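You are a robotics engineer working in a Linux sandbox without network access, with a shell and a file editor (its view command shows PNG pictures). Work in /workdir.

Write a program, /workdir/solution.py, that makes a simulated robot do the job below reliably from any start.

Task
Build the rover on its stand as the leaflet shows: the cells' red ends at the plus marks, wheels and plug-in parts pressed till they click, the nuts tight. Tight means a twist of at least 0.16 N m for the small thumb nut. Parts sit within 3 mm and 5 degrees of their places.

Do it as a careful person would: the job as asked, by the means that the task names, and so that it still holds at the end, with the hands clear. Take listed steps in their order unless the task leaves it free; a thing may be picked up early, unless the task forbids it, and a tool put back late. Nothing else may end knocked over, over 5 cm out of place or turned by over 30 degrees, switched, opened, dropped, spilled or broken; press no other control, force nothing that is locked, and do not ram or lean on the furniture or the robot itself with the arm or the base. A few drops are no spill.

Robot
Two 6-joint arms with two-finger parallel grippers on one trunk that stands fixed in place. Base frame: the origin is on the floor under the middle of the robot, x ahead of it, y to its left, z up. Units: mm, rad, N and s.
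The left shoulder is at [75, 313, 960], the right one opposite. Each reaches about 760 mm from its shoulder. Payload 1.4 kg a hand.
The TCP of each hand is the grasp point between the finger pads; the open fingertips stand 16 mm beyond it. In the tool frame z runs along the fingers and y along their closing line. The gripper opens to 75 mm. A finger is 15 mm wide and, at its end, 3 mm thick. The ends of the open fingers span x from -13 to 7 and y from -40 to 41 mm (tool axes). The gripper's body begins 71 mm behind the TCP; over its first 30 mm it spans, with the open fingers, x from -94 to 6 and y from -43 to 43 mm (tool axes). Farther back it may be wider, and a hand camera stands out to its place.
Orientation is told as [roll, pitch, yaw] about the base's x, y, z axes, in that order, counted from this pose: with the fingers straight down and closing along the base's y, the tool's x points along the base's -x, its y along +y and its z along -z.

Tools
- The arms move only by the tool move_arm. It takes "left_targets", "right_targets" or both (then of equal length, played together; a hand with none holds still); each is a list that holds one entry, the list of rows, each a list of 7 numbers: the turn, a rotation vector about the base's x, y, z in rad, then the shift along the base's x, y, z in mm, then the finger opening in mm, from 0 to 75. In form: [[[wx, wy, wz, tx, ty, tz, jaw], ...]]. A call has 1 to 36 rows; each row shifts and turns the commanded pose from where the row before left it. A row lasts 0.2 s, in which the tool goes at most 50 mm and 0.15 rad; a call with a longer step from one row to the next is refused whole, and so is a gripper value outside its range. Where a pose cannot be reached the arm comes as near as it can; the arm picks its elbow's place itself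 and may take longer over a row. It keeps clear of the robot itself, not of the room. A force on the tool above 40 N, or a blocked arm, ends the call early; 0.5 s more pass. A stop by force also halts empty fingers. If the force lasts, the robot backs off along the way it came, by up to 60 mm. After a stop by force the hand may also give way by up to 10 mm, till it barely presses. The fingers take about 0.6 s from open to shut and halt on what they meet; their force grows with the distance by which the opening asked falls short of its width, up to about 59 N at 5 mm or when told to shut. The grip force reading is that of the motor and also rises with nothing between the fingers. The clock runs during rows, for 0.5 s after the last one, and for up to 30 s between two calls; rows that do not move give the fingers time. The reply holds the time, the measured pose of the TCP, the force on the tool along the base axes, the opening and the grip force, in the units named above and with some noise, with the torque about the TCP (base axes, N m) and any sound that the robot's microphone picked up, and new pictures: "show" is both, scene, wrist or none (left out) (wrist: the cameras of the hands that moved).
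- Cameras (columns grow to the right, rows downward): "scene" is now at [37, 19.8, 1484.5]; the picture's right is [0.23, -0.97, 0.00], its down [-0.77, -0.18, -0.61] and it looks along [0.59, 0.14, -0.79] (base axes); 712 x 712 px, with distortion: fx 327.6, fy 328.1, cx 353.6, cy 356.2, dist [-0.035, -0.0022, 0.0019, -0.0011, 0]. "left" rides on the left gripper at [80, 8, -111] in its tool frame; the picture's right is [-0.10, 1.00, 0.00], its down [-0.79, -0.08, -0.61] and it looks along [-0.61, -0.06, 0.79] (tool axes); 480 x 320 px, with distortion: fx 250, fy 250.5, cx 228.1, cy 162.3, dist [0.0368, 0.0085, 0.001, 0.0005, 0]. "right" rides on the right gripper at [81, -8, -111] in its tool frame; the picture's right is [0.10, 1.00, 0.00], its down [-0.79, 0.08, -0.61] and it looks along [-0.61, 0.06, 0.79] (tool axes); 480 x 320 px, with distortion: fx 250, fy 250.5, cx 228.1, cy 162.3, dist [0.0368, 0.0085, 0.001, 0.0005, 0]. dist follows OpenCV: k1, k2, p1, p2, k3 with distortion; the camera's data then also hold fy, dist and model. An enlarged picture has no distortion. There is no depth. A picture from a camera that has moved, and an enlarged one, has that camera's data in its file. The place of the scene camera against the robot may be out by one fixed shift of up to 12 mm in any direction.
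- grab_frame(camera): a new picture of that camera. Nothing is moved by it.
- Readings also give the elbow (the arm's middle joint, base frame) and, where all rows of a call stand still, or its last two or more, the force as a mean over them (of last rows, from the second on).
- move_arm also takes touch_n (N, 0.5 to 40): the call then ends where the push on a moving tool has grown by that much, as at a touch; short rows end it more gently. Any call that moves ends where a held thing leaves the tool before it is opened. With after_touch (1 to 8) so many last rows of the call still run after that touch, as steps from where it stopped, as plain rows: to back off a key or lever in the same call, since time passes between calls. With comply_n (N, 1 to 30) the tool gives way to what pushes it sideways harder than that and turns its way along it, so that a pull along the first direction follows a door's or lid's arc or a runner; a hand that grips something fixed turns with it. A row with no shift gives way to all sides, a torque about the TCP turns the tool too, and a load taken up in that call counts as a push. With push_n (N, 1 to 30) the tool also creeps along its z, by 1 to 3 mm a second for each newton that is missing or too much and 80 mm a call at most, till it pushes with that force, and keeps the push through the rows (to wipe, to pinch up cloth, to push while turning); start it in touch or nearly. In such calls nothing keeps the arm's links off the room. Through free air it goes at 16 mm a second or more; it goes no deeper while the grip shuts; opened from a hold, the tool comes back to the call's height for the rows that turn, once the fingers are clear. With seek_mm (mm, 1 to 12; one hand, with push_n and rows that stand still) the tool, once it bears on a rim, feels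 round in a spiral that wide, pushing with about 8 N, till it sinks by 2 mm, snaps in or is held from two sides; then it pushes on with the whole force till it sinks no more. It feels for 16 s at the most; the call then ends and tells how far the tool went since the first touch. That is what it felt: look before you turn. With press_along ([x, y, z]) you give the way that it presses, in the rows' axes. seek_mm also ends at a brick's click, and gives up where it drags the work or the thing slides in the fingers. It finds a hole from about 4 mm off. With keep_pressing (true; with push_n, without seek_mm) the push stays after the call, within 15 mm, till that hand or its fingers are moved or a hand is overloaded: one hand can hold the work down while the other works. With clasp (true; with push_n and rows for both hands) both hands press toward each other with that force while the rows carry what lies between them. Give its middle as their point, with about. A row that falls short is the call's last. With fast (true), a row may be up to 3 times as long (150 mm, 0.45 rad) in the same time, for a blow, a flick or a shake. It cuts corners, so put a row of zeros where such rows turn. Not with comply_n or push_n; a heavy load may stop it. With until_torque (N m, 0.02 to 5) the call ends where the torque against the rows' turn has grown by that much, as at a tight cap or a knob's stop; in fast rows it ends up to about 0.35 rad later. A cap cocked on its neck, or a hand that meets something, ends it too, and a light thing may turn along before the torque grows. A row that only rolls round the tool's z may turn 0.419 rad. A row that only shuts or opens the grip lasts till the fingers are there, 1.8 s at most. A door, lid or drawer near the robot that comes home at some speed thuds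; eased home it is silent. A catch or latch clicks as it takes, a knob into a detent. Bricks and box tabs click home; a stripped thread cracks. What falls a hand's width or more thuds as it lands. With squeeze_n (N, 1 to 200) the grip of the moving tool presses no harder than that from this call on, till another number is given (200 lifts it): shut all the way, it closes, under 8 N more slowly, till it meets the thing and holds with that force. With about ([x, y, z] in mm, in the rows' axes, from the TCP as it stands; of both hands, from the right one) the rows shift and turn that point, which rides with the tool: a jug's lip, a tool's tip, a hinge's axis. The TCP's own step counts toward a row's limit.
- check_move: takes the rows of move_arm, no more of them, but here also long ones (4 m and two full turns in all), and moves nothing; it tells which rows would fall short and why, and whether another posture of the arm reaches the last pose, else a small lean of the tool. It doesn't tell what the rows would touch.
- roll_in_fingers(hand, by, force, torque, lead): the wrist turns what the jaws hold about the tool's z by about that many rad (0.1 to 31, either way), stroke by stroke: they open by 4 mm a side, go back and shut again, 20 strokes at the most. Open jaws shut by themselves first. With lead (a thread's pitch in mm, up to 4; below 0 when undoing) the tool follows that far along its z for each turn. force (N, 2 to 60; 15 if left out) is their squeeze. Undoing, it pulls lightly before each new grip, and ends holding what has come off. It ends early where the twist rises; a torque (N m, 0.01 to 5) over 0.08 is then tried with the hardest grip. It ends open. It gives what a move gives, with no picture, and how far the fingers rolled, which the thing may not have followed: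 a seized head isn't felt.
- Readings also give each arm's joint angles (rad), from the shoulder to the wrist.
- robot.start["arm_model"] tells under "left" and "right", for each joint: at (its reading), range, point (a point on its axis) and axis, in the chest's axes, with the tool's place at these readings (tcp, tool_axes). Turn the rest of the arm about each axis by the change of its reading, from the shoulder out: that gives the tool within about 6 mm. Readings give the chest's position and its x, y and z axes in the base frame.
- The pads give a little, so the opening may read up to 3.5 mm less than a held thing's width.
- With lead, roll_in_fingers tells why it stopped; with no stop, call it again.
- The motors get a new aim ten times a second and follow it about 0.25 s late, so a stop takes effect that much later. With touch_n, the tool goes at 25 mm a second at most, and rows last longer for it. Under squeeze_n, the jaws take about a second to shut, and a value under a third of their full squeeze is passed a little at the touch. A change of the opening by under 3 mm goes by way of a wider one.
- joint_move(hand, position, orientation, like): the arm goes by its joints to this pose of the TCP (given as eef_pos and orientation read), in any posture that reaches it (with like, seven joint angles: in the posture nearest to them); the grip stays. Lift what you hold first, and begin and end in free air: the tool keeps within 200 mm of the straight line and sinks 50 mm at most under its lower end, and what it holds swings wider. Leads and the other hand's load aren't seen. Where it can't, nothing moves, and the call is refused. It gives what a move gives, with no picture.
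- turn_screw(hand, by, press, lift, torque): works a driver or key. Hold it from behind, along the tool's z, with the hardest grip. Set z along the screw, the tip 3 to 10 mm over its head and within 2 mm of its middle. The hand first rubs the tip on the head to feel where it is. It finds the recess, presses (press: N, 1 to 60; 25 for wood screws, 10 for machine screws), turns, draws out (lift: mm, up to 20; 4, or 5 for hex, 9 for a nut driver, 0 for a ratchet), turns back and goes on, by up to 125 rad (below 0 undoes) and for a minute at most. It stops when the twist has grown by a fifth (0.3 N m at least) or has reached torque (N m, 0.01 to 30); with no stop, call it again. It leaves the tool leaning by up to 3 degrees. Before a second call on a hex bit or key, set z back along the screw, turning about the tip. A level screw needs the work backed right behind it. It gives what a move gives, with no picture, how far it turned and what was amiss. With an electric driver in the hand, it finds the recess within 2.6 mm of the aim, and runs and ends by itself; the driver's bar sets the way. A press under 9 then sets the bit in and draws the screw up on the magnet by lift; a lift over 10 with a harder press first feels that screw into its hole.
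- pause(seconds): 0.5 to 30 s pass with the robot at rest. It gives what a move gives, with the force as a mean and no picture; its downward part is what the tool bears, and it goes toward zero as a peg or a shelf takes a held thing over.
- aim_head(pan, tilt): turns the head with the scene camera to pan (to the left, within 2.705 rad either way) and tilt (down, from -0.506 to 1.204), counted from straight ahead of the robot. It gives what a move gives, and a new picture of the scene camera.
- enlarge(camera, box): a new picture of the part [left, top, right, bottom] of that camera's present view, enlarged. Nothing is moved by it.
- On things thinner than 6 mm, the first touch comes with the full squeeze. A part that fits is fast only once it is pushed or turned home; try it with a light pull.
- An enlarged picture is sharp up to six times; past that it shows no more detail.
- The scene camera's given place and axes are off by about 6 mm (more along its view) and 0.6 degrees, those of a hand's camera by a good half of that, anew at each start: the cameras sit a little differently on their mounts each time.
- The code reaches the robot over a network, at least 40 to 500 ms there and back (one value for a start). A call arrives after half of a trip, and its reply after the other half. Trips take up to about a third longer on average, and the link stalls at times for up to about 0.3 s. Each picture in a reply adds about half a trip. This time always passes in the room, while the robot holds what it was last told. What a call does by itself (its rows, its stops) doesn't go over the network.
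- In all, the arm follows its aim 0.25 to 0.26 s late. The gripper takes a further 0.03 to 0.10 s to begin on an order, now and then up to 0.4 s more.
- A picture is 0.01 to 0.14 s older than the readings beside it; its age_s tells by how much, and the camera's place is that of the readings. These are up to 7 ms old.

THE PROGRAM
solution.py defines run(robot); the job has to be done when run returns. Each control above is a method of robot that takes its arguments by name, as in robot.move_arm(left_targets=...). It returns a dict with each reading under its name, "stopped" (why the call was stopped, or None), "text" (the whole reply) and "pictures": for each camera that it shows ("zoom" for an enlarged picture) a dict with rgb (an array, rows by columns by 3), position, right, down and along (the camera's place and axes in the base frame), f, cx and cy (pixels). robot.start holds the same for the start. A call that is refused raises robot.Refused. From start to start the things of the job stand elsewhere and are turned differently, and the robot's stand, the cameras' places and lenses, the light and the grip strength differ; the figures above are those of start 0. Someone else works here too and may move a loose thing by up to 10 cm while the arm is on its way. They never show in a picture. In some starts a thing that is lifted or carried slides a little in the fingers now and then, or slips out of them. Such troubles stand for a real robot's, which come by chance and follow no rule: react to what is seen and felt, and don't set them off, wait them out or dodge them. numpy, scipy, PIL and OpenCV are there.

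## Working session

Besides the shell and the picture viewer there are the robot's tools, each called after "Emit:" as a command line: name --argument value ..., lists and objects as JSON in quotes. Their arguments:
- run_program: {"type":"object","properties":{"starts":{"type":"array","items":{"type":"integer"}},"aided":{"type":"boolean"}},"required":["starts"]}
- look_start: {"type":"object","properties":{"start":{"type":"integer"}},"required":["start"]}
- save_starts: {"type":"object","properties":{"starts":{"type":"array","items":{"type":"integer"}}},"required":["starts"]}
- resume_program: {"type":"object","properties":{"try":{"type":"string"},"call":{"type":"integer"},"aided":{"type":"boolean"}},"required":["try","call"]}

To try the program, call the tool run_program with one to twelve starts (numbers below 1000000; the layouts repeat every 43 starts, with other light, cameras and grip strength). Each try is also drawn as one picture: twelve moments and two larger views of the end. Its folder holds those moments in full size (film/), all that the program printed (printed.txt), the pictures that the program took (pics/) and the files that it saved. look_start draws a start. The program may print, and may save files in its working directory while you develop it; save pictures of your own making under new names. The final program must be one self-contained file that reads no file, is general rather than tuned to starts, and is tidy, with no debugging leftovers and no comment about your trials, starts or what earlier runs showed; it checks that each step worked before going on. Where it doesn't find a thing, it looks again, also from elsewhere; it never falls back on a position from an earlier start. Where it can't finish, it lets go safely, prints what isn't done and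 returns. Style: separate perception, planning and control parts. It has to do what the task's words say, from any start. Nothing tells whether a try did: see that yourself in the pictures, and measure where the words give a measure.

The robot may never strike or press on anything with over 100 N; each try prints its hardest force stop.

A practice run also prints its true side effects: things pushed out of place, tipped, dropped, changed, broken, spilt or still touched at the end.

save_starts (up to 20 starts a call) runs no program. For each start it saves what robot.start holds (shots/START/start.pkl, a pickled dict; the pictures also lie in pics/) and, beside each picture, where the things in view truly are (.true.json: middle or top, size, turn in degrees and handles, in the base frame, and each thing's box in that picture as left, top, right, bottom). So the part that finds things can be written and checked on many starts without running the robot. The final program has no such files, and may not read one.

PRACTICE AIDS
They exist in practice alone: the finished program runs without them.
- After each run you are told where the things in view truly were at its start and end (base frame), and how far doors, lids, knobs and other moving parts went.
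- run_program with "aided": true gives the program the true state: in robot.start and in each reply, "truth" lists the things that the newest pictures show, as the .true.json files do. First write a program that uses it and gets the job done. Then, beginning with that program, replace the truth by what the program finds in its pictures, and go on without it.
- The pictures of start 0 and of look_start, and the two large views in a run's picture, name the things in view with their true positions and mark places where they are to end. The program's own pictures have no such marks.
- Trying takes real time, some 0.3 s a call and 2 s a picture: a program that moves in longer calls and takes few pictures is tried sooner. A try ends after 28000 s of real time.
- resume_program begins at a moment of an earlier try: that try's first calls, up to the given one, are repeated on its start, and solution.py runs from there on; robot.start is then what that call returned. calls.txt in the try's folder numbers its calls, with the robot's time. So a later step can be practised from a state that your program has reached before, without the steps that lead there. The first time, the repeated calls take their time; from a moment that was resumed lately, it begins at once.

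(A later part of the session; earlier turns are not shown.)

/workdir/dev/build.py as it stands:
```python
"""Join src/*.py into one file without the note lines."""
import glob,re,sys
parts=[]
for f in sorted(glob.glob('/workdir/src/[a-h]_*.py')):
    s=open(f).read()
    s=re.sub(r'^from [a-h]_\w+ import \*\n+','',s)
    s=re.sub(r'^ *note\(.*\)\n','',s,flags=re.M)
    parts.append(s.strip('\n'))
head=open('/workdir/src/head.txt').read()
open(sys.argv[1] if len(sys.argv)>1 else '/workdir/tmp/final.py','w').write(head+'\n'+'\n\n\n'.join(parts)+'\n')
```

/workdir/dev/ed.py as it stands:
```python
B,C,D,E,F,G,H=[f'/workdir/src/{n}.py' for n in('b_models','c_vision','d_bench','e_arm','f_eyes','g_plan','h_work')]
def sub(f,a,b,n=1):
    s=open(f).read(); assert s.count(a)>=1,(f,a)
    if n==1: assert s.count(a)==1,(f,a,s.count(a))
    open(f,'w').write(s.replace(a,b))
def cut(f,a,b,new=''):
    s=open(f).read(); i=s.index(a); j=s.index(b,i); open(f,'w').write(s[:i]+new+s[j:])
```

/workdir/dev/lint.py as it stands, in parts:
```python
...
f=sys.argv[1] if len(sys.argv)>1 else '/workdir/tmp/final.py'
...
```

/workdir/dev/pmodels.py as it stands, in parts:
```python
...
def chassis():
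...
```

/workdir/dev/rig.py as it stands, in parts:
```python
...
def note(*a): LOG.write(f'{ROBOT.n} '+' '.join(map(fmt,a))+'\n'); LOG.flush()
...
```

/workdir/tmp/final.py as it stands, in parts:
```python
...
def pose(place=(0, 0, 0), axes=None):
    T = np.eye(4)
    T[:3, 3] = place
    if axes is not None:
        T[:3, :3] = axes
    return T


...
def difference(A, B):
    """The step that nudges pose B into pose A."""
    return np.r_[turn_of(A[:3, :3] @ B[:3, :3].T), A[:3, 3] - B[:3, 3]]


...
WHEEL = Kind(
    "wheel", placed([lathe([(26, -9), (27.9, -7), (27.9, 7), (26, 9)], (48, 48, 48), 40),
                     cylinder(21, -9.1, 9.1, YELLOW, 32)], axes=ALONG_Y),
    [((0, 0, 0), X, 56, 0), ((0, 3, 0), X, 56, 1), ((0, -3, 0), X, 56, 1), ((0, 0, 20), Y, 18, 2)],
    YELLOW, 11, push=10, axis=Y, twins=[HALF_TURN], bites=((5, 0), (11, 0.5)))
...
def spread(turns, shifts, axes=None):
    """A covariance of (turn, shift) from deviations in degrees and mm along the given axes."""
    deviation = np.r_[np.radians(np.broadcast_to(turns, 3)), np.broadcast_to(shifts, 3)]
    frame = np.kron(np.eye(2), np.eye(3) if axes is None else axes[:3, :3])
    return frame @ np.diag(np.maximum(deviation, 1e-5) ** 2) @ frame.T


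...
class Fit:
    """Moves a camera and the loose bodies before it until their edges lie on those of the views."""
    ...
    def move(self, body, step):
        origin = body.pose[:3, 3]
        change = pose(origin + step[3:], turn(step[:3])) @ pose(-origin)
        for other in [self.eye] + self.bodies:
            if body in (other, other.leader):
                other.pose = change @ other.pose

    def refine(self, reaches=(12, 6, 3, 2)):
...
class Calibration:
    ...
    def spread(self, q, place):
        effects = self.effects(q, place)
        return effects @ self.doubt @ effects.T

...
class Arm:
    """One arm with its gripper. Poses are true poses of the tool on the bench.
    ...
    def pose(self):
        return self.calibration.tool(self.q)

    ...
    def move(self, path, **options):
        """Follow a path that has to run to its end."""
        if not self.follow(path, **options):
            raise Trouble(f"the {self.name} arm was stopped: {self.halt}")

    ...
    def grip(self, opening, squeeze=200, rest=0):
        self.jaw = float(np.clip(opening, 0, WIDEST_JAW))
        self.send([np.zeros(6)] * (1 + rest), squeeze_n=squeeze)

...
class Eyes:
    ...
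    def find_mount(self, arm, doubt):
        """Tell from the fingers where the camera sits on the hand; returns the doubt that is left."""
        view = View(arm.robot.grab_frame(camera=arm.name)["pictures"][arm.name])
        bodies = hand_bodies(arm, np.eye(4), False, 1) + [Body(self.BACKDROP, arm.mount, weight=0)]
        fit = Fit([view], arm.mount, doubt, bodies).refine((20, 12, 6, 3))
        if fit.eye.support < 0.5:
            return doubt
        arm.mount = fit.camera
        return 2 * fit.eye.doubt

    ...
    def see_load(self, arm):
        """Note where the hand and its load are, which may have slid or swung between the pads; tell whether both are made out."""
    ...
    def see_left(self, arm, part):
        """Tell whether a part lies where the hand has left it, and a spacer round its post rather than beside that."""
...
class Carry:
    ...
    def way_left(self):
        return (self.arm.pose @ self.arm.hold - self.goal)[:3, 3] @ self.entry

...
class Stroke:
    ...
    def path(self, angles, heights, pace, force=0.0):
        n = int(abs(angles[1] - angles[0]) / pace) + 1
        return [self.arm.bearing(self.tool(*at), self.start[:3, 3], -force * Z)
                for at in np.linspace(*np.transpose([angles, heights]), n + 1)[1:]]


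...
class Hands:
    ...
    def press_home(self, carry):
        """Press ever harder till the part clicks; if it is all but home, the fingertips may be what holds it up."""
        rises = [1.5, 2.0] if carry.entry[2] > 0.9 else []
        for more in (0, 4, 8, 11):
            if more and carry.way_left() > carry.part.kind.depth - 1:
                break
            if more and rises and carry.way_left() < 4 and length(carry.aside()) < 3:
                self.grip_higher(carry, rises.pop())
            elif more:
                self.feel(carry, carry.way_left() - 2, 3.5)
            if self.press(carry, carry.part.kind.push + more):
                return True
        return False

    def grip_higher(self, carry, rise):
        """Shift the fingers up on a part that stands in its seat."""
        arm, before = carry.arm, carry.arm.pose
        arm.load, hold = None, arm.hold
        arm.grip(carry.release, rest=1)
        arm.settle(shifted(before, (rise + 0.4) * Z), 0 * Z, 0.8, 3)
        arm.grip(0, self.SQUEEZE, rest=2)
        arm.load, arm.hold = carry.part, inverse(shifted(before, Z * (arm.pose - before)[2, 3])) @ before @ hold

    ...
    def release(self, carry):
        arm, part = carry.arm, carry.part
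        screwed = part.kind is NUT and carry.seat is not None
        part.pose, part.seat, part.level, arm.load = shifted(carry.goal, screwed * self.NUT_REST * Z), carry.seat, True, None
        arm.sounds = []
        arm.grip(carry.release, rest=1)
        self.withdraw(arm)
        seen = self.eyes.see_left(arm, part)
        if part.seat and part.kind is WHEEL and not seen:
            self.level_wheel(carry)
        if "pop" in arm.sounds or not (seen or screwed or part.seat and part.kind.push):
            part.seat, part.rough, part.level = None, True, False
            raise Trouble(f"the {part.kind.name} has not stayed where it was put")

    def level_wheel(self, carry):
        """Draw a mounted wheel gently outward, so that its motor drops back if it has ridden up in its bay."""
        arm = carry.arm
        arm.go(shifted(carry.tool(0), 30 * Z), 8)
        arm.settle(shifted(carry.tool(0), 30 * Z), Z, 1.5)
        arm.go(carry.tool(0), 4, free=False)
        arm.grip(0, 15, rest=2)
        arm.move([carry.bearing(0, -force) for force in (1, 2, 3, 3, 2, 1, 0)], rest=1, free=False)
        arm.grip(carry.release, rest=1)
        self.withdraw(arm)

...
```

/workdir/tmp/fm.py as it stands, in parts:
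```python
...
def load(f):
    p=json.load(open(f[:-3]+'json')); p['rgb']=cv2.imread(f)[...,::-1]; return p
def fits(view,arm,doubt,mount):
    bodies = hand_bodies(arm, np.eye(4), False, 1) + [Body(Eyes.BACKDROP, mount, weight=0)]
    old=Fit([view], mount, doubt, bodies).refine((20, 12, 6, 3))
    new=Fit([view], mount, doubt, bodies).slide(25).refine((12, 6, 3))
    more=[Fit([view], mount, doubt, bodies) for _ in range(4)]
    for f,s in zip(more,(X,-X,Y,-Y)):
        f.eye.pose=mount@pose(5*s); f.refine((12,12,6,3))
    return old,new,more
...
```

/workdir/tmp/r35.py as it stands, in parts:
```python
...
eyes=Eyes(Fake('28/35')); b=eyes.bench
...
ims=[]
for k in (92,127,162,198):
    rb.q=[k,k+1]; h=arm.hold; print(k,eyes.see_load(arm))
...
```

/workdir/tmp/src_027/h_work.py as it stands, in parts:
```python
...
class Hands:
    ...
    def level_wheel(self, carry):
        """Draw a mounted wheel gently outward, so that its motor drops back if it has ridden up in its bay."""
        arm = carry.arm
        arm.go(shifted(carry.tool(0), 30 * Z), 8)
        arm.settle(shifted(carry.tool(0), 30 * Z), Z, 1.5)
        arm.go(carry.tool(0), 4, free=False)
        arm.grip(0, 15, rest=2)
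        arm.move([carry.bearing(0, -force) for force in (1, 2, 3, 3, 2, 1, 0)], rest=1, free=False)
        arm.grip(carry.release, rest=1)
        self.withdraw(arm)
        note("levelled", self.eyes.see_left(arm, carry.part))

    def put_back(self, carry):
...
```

```bash
cd /workdir; grep -n "^WHEEL" -A10 src/b_models.py; grep -n "class Carry" -A85 src/g_plan.py; grep -n "def adjust" -A22 src/g_plan.py
```

```text
95:WHEEL = Kind(
96-    "wheel", placed([lathe([(26, -9), (27.9, -7), (27.9, 7), (26, 9)], (48, 48, 48), 40),
97-                     cylinder(21, -9.1, 9.1, YELLOW, 32)], axes=ALONG_Y),
98-    [((0, 0, 0), X, 56, 0), ((0, 3, 0), X, 56, 1), ((0, -3, 0), X, 56, 1), ((0, 0, 20), Y, 18, 2)],
99-    YELLOW, 11, push=10, axis=Y, twins=[HALF_TURN], bites=((5, 0), (11, 0.5)))
100-
101-SPACER = Kind(
102-    "spacer", [cylinder(6.4, -13.95, 13.95, (135, 122, 100), shiny=True), cylinder(6.38, -14, 14, STEEL, shiny=True),
103-               cylinder(3.3, -14.05, 14.05, (58, 55, 48), 16)],
104-    upright_pinches(0, (5, 8), X, 12.6) + [((3, 0, 0), Z, 28, 0.5)], STEEL, POST_HEIGHT, axis=Z, twins=[rot_x(np.pi)],
105-    bites=((9, 0), (11.5, 0.1), (14, 0.8)), clear=0.77)
224:class Carry:
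225-    """The cheapest way to take a part from one pose to another with one grasp, given a stance for each arm at both.
226-
227-    engaged tells that the part may have entered its seat, and spot how far beside the goal that is being sought.
228-    turn is the first turn that a nut is to get there.
229-    """
230-
231-    def __init__(self, takes, leaves):
232-        (self.cost, k), take, leave = min(((cheapest(pair), *pair) for pair in zip(takes, leaves)), key=lambda c: c[0][0])
233-        self.arm, self.entry, self.grasp, self.width = take.arm, leave.entry, take.grasps.tools[k], take.grasps.widths[k]
234-        self.start, self.opening, self.take_cost = take.turned[take.spins[k]], take.openings[k], take.costs[k]
235-        self.goal, self.release = leave.turned[leave.spins[k]], leave.openings[k]
236-        self.part, self.seat, self.engaged, self.spot, self.turn = None, None, False, np.zeros(2), 0.0
237-
238-    def across(self):
239-        """Two directions square to the way in."""
240-        first = unit(X - self.entry * self.entry[0])
241-        return np.array([first, np.cross(self.entry, first)])
242-
243-    def tool(self, way, aside=(0, 0), spin=0.0):
244-        """The tool's pose when the part is some way short of its goal, and maybe a little aside and spun."""
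245-        shift = way * self.entry + (self.spot + aside) @ self.across()
246-        return nudged(self.goal, np.r_[spin * self.entry, shift]) @ inverse(self.arm.hold)
247-
248-    def spots(self, pace):
249-        """Where to seek the seat; sight is least sure along the camera's view."""
250-        x, y = unit(self.across() @ (self.goal - self.arm.pose @ self.arm.mount)[:3, 3])
251-        return pace * np.array([(0, 0), (1, 0), (-1, 0), (0, 1), (0, -1), (2, 0), (-2, 0), (0, 0)]) @ [[x, y], [-y, x]]
252-
253-    def bearing(self, way, force, aside=(0, 0), spin=0.0):
254-        """The aim with which the part, if it is held up at that pose, is pressed toward its goal."""
255-        tool = self.tool(way, aside, spin)
256-        return self.arm.bearing(tool, (tool @ self.arm.hold)[:3, 3], -force * self.entry)
257-
258-    def gentle_force(self):
259-        return 6.0 / self.arm.softness(self.goal[:3, 3], self.entry)
260-
261-    def shun(self, loss):
262-        self.arm.shunned += [(self.start @ self.grasp, loss), (self.goal @ self.grasp, loss)]
263-
264-    def way_left(self):
265-        return (self.arm.pose @ self.arm.hold - self.goal)[:3, 3] @ self.entry
266-
267-    def aside(self):
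268-        """How far the part is beside its way in."""
269-        return self.across() @ (self.arm.pose @ self.arm.hold - self.goal)[:3, 3] - self.spot
270-
271-
272-class Stroke:
273-    """The best clockwise turn that an arm can give a nut on its post with one of some grasps.
274-
275-    drift is by how much the arm's reckoning has strayed from the post at the end of the turn.
276-    """
277-
278-    STEP, LONGEST, OPENING = np.radians(5), 32, 32.0
279-
280-    def __init__(self, arm, at, tools, losses, terrain):
281-        spins = np.array([at @ pose(axes=rot_z(-a)) for a in np.arange(72) * self.STEP])
282-        tools, losses = tools[(at @ tools)[:, 2, 2] < -0.5], losses[(at @ tools)[:, 2, 2] < -0.5]
283-        T = spins[None] @ tools[:, None]
284-        costs = posture_costs(arm, T)
285-        open_ = costs < 3.5
286-        cramped = crowding(T[open_], np.full(open_.sum(), self.OPENING), terrain)
287-        costs[open_] += np.where(cramped < 1.5, cramped, np.inf)
288-        costs[~open_] = np.inf
289-        worst = np.maximum.accumulate([np.roll(costs, -n, axis=1) for n in range(self.LONGEST + 1)])
290-        totals = 0.5 * worst + losses[:, None] + 30 / (np.arange(self.LONGEST + 1)[:, None, None] + 0.5)
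291-        self.arm, self.cost, self.drift = arm, totals.min(initial=np.inf), np.zeros(3)
292-        if np.isfinite(self.cost):
293-            n, k, spin = np.unravel_index(totals.argmin(), totals.shape)
294-            self.angle, self.start, self.grasp = n * self.STEP, spins[spin], tools[k]
295-
296-    def tool(self, angle, height):
297-        """The tool's pose when it has turned by an angle, with the nut at some height over its seat."""
298-        return shifted(self.start, height * Z + self.drift * angle / self.angle) @ pose(axes=rot_z(-angle)) @ self.grasp
299-
300-    def height(self, nut):
301-        return (nut.pose - self.start)[2, 3]
302-
303-    def path(self, angles, heights, pace, force=0.0):
304-        n = int(abs(angles[1] - angles[0]) / pace) + 1
305-        return [self.arm.bearing(self.tool(*at), self.start[:3, 3], -force * Z)
306-                for at in np.linspace(*np.transpose([angles, heights]), n + 1)[1:]]
307-
308-
309-class Planner:
409:    def adjust(self, carry):
410-        """Bring a carry into line with how its part sits in the fingers; tell whether it can still be done."""
411-        arm = carry.arm
412-        stance = Stance(arm, self.held(arm), carry.goal, Terrain(self.bench, [arm.load]), carry.entry, releasing=True)
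413-        if np.isfinite(cheapest([stance])[0]):
414-            carry.goal, carry.release = stance.turned[stance.spins[0]], stance.openings[0]
415-            return True
416-        return is_near(carry.tool(0), carry.goal @ carry.grasp, 3.5, 4)
417-
418-    def set_down(self, carry):
419-        """Turn a carry into one that rests its part on the bench; tell whether a place is found."""
420-        arm = carry.arm
421-        terrain = Terrain(self.bench, [arm.load])
422-        stances = [Stance(arm, self.held(arm), at, terrain) for at in self.resting_poses(arm.load, terrain)]
423-        stance = min(stances, key=lambda s: cheapest([s])[0], default=None)
424-        if stance is None or not np.isfinite(stance.costs[0]):
425-            return False
426-        carry.seat, carry.entry, carry.goal, carry.release = None, Z, stance.turned[stance.spins[0]], stance.openings[0]
427-        return True
428-
429-    def first_turn(self, carry):
430-        """Spin the goal of a nut so that the hand can go on to turn it, and note by which angle it can."""
431-        arm = carry.arm
```

```bash
cd /workdir; python3 - <<'E'
import sys; sys.path.insert(0,'dev')
from ed import *
sub(F,'''        fit = Fit([view], arm.mount, doubt, bodies).refine((20, 12, 6, 3))
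        if fit.eye.support < 0.5:
''','''        fits = [Fit([view], arm.mount, doubt, bodies) for _ in range(9)]
        for fit, (x, y) in zip(fits, itertools.product((0, -5, 5), repeat=2)):
            fit.eye.pose = arm.mount @ pose((x, y, 0))
            fit.refine((20, 12, 6, 3) if x == y == 0 else (12, 12, 6, 3))
        fit = max(fits, key=lambda f: f.eye.support + 0.04 * (f is fits[0]))
        if fit.eye.support < 0.5:
''')
sub(H,'''        for more in (0, 4, 8, 11):
            if more and carry.way_left()''','''        for more in (0, 4, 8, 11):
            if carry.part.kind is WHEEL and (more or carry.spot.any()) and not self.is_on_shaft(carry):
                break
            if more and carry.way_left()''')
sub(H,'''    def grip_higher(self, carry, rise):''','''    def is_on_shaft(self, carry):
        """Tell by sight whether a wheel has slid onto its shaft; pressed against the shaft's end, it would shove the chassis."""
        return self.eyes.see_load(carry.arm) and carry.way_left() < WHEEL.depth - 2

    def grip_higher(self, carry, rise):''')
sub(H,'''        if part.seat and part.kind is WHEEL and not seen:
            self.level_wheel(carry)
''','''        if part.seat and part.kind is WHEEL and not seen and not self.level_wheel(carry):
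            part.seat = None
''')
sub(H,'''        """Draw a mounted wheel gently outward, so that its motor drops back if it has ridden up in its bay."""''',
'''        """Draw a wheel gently outward, so that its motor drops back if it has ridden up; tell whether the wheel is there."""''')
sub(H,'''        arm.grip(0, 15, rest=2)
        arm.move(''','''        arm.grip(0, 15, rest=2)
        held = abs(arm.width - carry.width) < 8
        arm.move(''')
sub(H,'''        note("levelled", self.eyes.see_left(arm, carry.part))
''','''        return held
''')
E
python3 dev/build.py; python3 dev/lint.py | grep -v "unused local\|in top"; diff tmp/solution_027.py tmp/final.py; sed -i 's/^for k in (92,127,162,198):/for k in (92,):/' tmp/r35.py; timeout 100 python3 tmp/r35.py 2>&1 | tail -26
cat > tmp/fm2.py <<'E'
import sys; sys.path[:0]=['dev','tmp']
import final as F, glob, json, cv2, pickle, numpy as np, time
np.set_printoptions(precision=1,suppress=True)
st=pickle.load(open('shots/35/start.pkl','rb'))
class Rb:
    start=st
    def grab_frame(s,camera):
        p=json.load(open(s.f[:-3]+'json')); p['rgb']=cv2.imread(s.f)[...,::-1]; return dict(pictures={camera:p})
e=object.__new__(F.Eyes)
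for d in sorted(glob.glob('runs/02[78]_*')):
  out=[]
  for side in('left','right'):
    rb=Rb(); arm=F.Arm(rb,side); m0=arm.mount; fs=sorted(glob.glob(f'{d}/pics/0[0-5]?_{side}.png')); doubt=F.spread(0.35,3)
    for rb.f,arm.width in ((fs[1],75),(fs[3],45)):
        t=time.time(); doubt=e.find_mount(arm,doubt); out.append(F.difference(arm.mount,m0)[3:])
  print(d[-2:],*out,round(time.time()-t,2))
E
timeout 100 python3 tmp/fm2.py
```

```text
unknown attrs {'pause'}
never used set()
long lines 9
1649c1649,1653
<         fit = Fit([view], arm.mount, doubt, bodies).refine((20, 12, 6, 3))
---
>         fits = [Fit([view], arm.mount, doubt, bodies) for _ in range(9)]
>         for fit, (x, y) in zip(fits, itertools.product((0, -5, 5), repeat=2)):
>             fit.eye.pose = arm.mount @ pose((x, y, 0))
>             fit.refine((20, 12, 6, 3) if x == y == 0 else (12, 12, 6, 3))
>         fit = max(fits, key=lambda f: f.eye.support + 0.04 * (f is fits[0]))
2498a2503,2504
>             if carry.part.kind is WHEEL and (more or carry.spot.any()) and not self.is_on_shaft(carry):
>                 break
2508a2515,2518
>     def is_on_shaft(self, carry):
>         """Tell by sight whether a wheel has slid onto its shaft; pressed against the shaft's end, it would shove the chassis."""
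>         return self.eyes.see_load(carry.arm) and carry.way_left() < WHEEL.depth - 2
> 
2538,2539c2548,2549
<         if part.seat and part.kind is WHEEL and not seen:
<             self.level_wheel(carry)
---
>         if part.seat and part.kind is WHEEL and not seen and not self.level_wheel(carry):
>             part.seat = None
2545c2555
<         """Draw a mounted wheel gently outward, so that its motor drops back if it has ridden up in its bay."""
---
>         """Draw a wheel gently outward, so that its motor drops back if it has ridden up; tell whether the wheel is there."""
2550a2561
>         held = abs(arm.width - carry.width) < 8
2553a2565
>         return held
mount [-0.01 -0.   -0.   -7.3   5.09 -0.11]
    look l <2.7 1.5 -2.0 | 5.4 4.2 16.0> 0.87 854 
mount [-0.01 -0.   -0.   -7.39  5.1  -0.16]
    look l <-0.4 0.1 -0.2 | 0.2 -0.5 0.4> 0.76 646 
    look l <0.4 -0.2 -0.0 | 0.4 -0.5 -0.8> 0.85 1206 
    look l <0.7 0.1 0.3 | 1.0 2.2 -3.1> 0.79 952 
    look l <0.4 -0.7 -0.2 | 0.2 -2.3 -1.1> 0.75 1043 
    look l <-0.2 -0.2 0.1 | -0.1 1.5 0.9> 0.75 353 
    look l <0.1 -0.0 0.0 | 2.4 -1.2 0.3> 0.77 662 
    look l <-0.2 0.1 0.1 | 0.4 -0.1 -1.4> 0.67 184 
    look l <-0.0 0.0 -0.0 | 0.0 -0.0 0.4> 0.66 151 
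    look l <-0.0 0.5 0.1 | -0.6 1.8 -0.6> 0.76 724 
  locate cell <-0.1 0.0 -0.2 | 0.1 0.2 -0.1> True [0.65] 246
    look l <-0.0 0.1 -0.2 | 0.0 -0.5 0.4> 0.76 745 
  locate cell <-0.5 0.0 -0.0 | -0.0 -0.2 -0.4> True [0.69] 217
    look l <-0.0 -0.1 -0.2 | 1.0 -0.1 -0.3> 0.69 757 
  grasped <-0.4 0.0 0.2 | -1.9 -0.5 -1.0> 0.61 218
hold [[ 0.01  0.99 -0.13 -8.31]
 [ 1.   -0.01  0.   -0.03]
 [ 0.   -0.13 -0.99 10.07]
 [ 0.    0.    0.    1.  ]]
    look l <0.0 0.1 -0.1 | -1.7 -0.3 -1.0> 0.84 1816 
    slid? <0.0 -0.0 -0.0 | -0.0 -0.1 -0.0> 0.57 <-0.8 0.1 0.2 | 0.1 0.2 1.0> 0.64
  hold <0.0 0.0 0.0 | -0.1 -0.0 0.0> 0.57 225
92 True
    look l <0.0 0.0 -0.0 | -0.0 -0.0 -0.0> 0.84 1817 
33 [-2.7 -1.3  0.5] [-2.7 -1.   0.5] [ 3.5  1.4 -1.9] [ 3.5  1.3 -1.9] 0.15
34 [-5.6 -0.4  1.4] [-5.4  0.3  1.7] [-3.1  2.8  1.5] [-3.   2.9  1.6] 0.15
35 [-7.3  5.1 -0.1] [-7.4  5.1 -0.2] [-0.   0.5  3.4] [0.1 0.6 3.5] 0.14
36 [-2.4  1.7 -0.3] [-2.4  1.8 -0.4] [-1.8 -2.1  2.9] [-1.6 -2.6  3.3] 0.14
37 [ 1.7  3.6 -1.9] [ 1.6  4.2 -1.8] [ 1.2 -1.6 -0.1] [ 1.2 -2.   0.1] 0.14
38 [-3.3  0.3  2.4] [-3.4  0.4  2.3] [-3.6  0.4  1. ] [-3.5  0.4  1.1] 0.15
39 [-0.3 -0.4  1.7] [-0.4 -0.3  1.7] [-2.2 -1.8  1. ] [-2.1 -2.   1.1] 0.15
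40 [-8.6  1.3  2.1] [-8.6  1.1  2.1] [ 2.2 -3.9 -1.8] [ 2.2 -4.3 -1.7] 0.15
41 [-2.9 -0.9 -3.1] [-3.  -0.7 -3.2] [-4.  -0.3  0.8] [-3.9 -0.6  0.9] 0.16
42 [-4.7  2.4  2.4] [-4.7  2.2  2.4] [-0.   0.1 -1.2] [-0.1 -0.2 -1.1] 0.15
```

```bash
cd /workdir; cp tmp/final.py solution.py; cp tmp/final.py tmp/solution_029.py; cp -r src tmp/src_029; python3 -c "import solution; print('ok')"; grep -c "note(\|open(" solution.py; ls runs | grep -c "start43[0-9][0-9]$"
```

```text
ok
0
0
```

Emit:
run_program --starts '[4335,4342,4308,4321]'

```text
start 4335: the program ran to its end; ended at 1432 s after 852 calls; force stops 0; side effects: none; picture: runs/030_start4335/film.png
truly, at the start (base frame, mm): gear motor middle [393.0, 201.0, 762.0], turned -93.0 degrees; gear motor middle [298.0, -122.0, 762.0], turned -91.0 degrees; spacer middle [381.0, 278.0, 764.0], turned -51.0 degrees; spacer middle [544.0, 264.0, 746.0], turned -123.0 degrees; spacer middle [571.0, 330.0, 754.0], turned 72.0 degrees; rover deck middle [475.0, -234.0, 769.0], turned -93.0 degrees; rover cell middle [265.0, 313.0, 759.0], turned -93.0 degrees; rover cell middle [320.0, 311.0, 759.0], turned -93.0 degrees; ball caster middle [512.0, 125.0, 763.0], turned -91.0 degrees; line sensor middle [322.0, 185.0, 760.0], turned -93.0 degrees; drive wheel middle [403.0, 316.0, 778.0], turned 177.0 degrees; drive wheel middle [309.0, -249.0, 778.0], turned 177.0 degrees; small thumb nut middle [370.0, -96.0, 756.0], turned -93.0 degrees; small thumb nut middle [367.0, -156.0, 756.0], turned -93.0 degrees; small thumb nut middle [364.0, -216.0, 756.0], turned -93.0 degrees; control module middle [426.0, -109.0, 760.0], turned -93.0 degrees
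truly, at the end (base frame, mm): gear motor middle [456.0, -19.0, 788.0], turned 90.0 degrees; spacer middle [401.0, -25.0, 789.0], turned 85.0 degrees; rover deck middle [437.0, 25.0, 810.0], turned -90.0 degrees; rover cell middle [385.0, 25.0, 784.0], turned -90.0 degrees; ball caster middle [352.0, 25.0, 773.0], turned 8.0 degrees; line sensor middle [327.0, 25.0, 776.0], turned -90.0 degrees; drive wheel middle [456.0, 102.0, 787.0], turned 177.0 degrees; drive wheel middle [456.0, -52.0, 787.0], turned 177.0 degrees; small thumb nut middle [487.0, 25.0, 814.0], turned -4.0 degrees; small thumb nut middle [401.0, 75.0, 814.0], turned 53.0 degrees; small thumb nut middle [401.0, -25.0, 814.0], turned -154.0 degrees; control module middle [437.0, 25.0, 821.0], turned -90.0 degrees; distance sensor middle [388.0, 25.0, 829.0], turned -90.0 degrees; beacon middle [479.0, -15.0, 826.0], turned 150.0 degrees; orange t-shirt middle [420.0, -447.0, 793.0]; folded orange t-shirt middle [430.0, -453.0, 771.0], turned -89.0 degrees
left spacer: the fingers have not shut on the spacer as they should
right spacer: the spacer is not where it was
The rover is built.

start 4342: the program ran to its end; ended at 3934 s after 1735 calls; force stops 0; side effects: none; picture: runs/030_start4342/film.png
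truly, at the start (base frame, mm): gear motor middle [515.0, 265.0, 762.0], turned -91.0 degrees; gear motor middle [372.0, -90.0, 762.0], turned -85.0 degrees; spacer middle [680.0, 362.0, 754.0], turned -6.0 degrees; spacer middle [578.0, 372.0, 764.0], turned 11.0 degrees; spacer middle [620.0, 381.0, 764.0], turned -9.0 degrees; rover deck middle [560.0, -182.0, 769.0], turned -86.0 degrees; rover cell middle [381.0, 370.0, 759.0], turned -90.0 degrees; rover cell middle [436.0, 370.0, 759.0], turned -90.0 degrees; ball caster middle [332.0, 89.0, 753.0], turned -56.0 degrees; line sensor middle [445.0, 245.0, 760.0], turned -90.0 degrees; drive wheel middle [519.0, 380.0, 778.0], turned -180.0 degrees; drive wheel middle [396.0, -215.0, 778.0], turned -176.0 degrees; small thumb nut middle [440.0, -56.0, 756.0], turned -86.0 degrees; small thumb nut middle [444.0, -116.0, 756.0], turned -86.0 degrees; small thumb nut middle [448.0, -176.0, 756.0], turned -86.0 degrees; control module middle [497.0, -63.0, 760.0], turned -86.0 degrees
truly, at the end (base frame, mm): gear motor middle [556.0, 31.0, 787.0], turned 100.0 degrees; spacer middle [501.0, 26.0, 789.0], turned 75.0 degrees; rover deck middle [537.0, 76.0, 810.0], turned -90.0 degrees; rover cell middle [485.0, 75.0, 784.0], turned -90.0 degrees; ball caster middle [452.0, 75.0, 773.0], turned -76.0 degrees; line sensor middle [427.0, 75.0, 776.0], turned -90.0 degrees; drive wheel middle [556.0, 152.0, 787.0], turned -180.0 degrees; drive wheel middle [557.0, -2.0, 787.0], turned 0.0 degrees; small thumb nut middle [501.0, 125.0, 814.0], turned 104.0 degrees; small thumb nut middle [587.0, 76.0, 814.0], turned -60.0 degrees; small thumb nut middle [223.0, 13.0, 57.0], turned 175.0 degrees; control module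 middle [497.0, -63.0, 760.0], turned -86.0 degrees; distance sensor middle [555.0, -59.0, 767.0], turned -86.0 degrees; beacon middle [607.0, -56.0, 764.0], turned -86.0 degrees; orange t-shirt middle [528.0, -398.0, 792.0]; folded orange t-shirt middle [542.0, -410.0, 771.0], turned -94.0 degrees
The wheel has not gone in.
The wheel has not gone in.
The wheel has not gone in.
The wheel has not gone in.
right wheel: the wheel has not stayed where it was put
The wheel has not gone in.
The wheel has not gone in.
The wheel has not gone in.
The wheel has not gone in.
right spacer: the fingers have not shut on the spacer as they should
left nut: the nut is not where it was
right nut: the nut has slipped
right nut: the nut is nowhere to be seen
right nut: the nut is nowhere to be seen
right nut: the nut is nowhere to be seen
right nut: the nut is nowhere to be seen
right nut: the nut is nowhere to be seen
right nut: the nut is nowhere to be seen
right nut: the nut is nowhere to be seen
right nut: the nut is nowhere to be seen
right nut: the nut is nowhere to be seen
right nut: the nut is nowhere to be seen
right nut: the nut is nowhere to be seen
right nut: the nut is nowhere to be seen
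right nut: the nut is nowhere to be seen
right nut: the nut is nowhere to be seen
right nut: the nut is nowhere to be seen
right nut: the nut is nowhere to be seen
right nut: the nut is nowhere to be seen
Not done: right nut, beacon, distance sensor, control module.

start 4308: the program ran to its end; ended at 1338 s after 816 calls; force stops 0; side effects: none; picture: runs/030_start4308/film.png
truly, at the start (base frame, mm): gear motor middle [515.0, 65.0, 762.0], turned -91.0 degrees; gear motor middle [378.0, -286.0, 762.0], turned -87.0 degrees; spacer middle [559.0, 139.0, 764.0], turned -93.0 degrees; spacer middle [503.0, 146.0, 764.0], turned 172.0 degrees; spacer middle [329.0, 160.0, 754.0], turned 174.0 degrees; rover deck middle [562.0, -385.0, 769.0], turned -88.0 degrees; rover cell middle [381.0, 170.0, 759.0], turned -90.0 degrees; rover cell middle [436.0, 170.0, 759.0], turned -90.0 degrees; ball caster middle [363.0, -59.0, 753.0], turned -104.0 degrees; line sensor middle [445.0, 45.0, 760.0], turned -90.0 degrees; drive wheel middle [519.0, 180.0, 778.0], turned -180.0 degrees; drive wheel middle [397.0, -411.0, 778.0], turned -178.0 degrees; small thumb nut middle [447.0, -255.0, 756.0], turned -88.0 degrees; small thumb nut middle [448.0, -315.0, 756.0], turned -88.0 degrees; small thumb nut middle [450.0, -375.0, 756.0], turned -88.0 degrees; control module middle [504.0, -263.0, 760.0], turned -88.0 degrees
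truly, at the end (base frame, mm): gear motor middle [556.0, -81.0, 788.0], turned 90.0 degrees; gear motor middle [556.0, -170.0, 788.0], turned 91.0 degrees; spacer middle [501.0, -75.0, 789.0], turned -101.0 degrees; spacer middle [501.0, -175.0, 789.0], turned -164.0 degrees; spacer middle [587.0, -125.0, 789.0], turned -100.0 degrees; rover deck middle [537.0, -125.0, 810.0], turned -89.0 degrees; rover cell middle [520.0, -125.0, 784.0], turned -90.0 degrees; rover cell middle [485.0, -125.0, 784.0], turned -90.0 degrees; ball caster middle [452.0, -125.0, 773.0], turned -114.0 degrees; line sensor middle [427.0, -125.0, 776.0], turned -90.0 degrees; drive wheel middle [556.0, -48.0, 787.0], turned 180.0 degrees; drive wheel middle [556.0, -202.0, 787.0], turned 178.0 degrees; small thumb nut middle [587.0, -125.0, 814.0], turned 13.0 degrees; small thumb nut middle [501.0, -75.0, 814.0], turned -33.0 degrees; small thumb nut middle [501.0, -175.0, 814.0], turned -141.0 degrees; control module middle [537.0, -125.0, 821.0], turned -90.0 degrees
front cell: the fingers have not shut on the cell as they should
left motor: the fingers do not get round the motor
The rover is built.

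start 4321: the program ran to its end; ended at 1756 s after 923 calls; force stops 0; side effects: none; picture: runs/030_start4321/film.png
truly, at the start (base frame, mm): gear motor middle [445.0, 156.0, 762.0], turned -93.0 degrees; gear motor middle [311.0, -179.0, 762.0], turned -92.0 degrees; spacer middle [614.0, 277.0, 754.0], turned -54.0 degrees; spacer middle [490.0, 231.0, 764.0], turned -97.0 degrees; spacer middle [642.0, 257.0, 754.0], turned -126.0 degrees; rover deck middle [487.0, -292.0, 769.0], turned -93.0 degrees; rover cell middle [316.0, 266.0, 759.0], turned -92.0 degrees; rover cell middle [370.0, 264.0, 759.0], turned -92.0 degrees; ball caster middle [538.0, 230.0, 763.0], turned -98.0 degrees; line sensor middle [374.0, 139.0, 760.0], turned -92.0 degrees; drive wheel middle [453.0, 271.0, 778.0], turned 178.0 degrees; drive wheel middle [321.0, -306.0, 778.0], turned 177.0 degrees; small thumb nut middle [382.0, -154.0, 756.0], turned -93.0 degrees; small thumb nut middle [379.0, -214.0, 756.0], turned -93.0 degrees; small thumb nut middle [376.0, -273.0, 756.0], turned -93.0 degrees; control module middle [439.0, -167.0, 760.0], turned -93.0 degrees
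truly, at the end (base frame, mm): gear motor middle [506.0, -73.0, 788.0], turned 89.0 degrees; spacer middle [451.0, -77.0, 789.0], turned 33.0 degrees; rover deck middle [488.0, -27.0, 810.0], turned -91.0 degrees; rover cell middle [436.0, -27.0, 784.0], turned -92.0 degrees; ball caster middle [403.0, -26.0, 773.0], turned -3.0 degrees; line sensor middle [378.0, -25.0, 776.0], turned -92.0 degrees; drive wheel middle [508.0, 49.0, 787.0], turned 177.0 degrees; drive wheel middle [505.0, -105.0, 787.0], turned 176.0 degrees; small thumb nut middle [538.0, -29.0, 814.0], turned 29.0 degrees; small thumb nut middle [453.0, 23.0, 814.0], turned -112.0 degrees; small thumb nut middle [451.0, -77.0, 814.0], turned -136.0 degrees; control module middle [488.0, -27.0, 821.0], turned -90.0 degrees; distance sensor middle [439.0, -26.0, 829.0], turned -89.0 degrees; beacon middle [529.0, -69.0, 826.0], turned 139.0 degrees; orange t-shirt middle [471.0, -497.0, 793.0]; folded orange t-shirt middle [480.0, -503.0, 771.0], turned -89.0 degrees
The caster has not gone in.
The caster has not gone in.
The caster has not gone in.
left spacer: the left hand's camera does not make out the spacer or the bench
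left nut: the fingers have lost the nut
left nut: the fingers have lost the nut
The rover is built.
```

```bash
cd /workdir; cmp solution.py tmp/solution_029.py && echo same
```

```text
same
```

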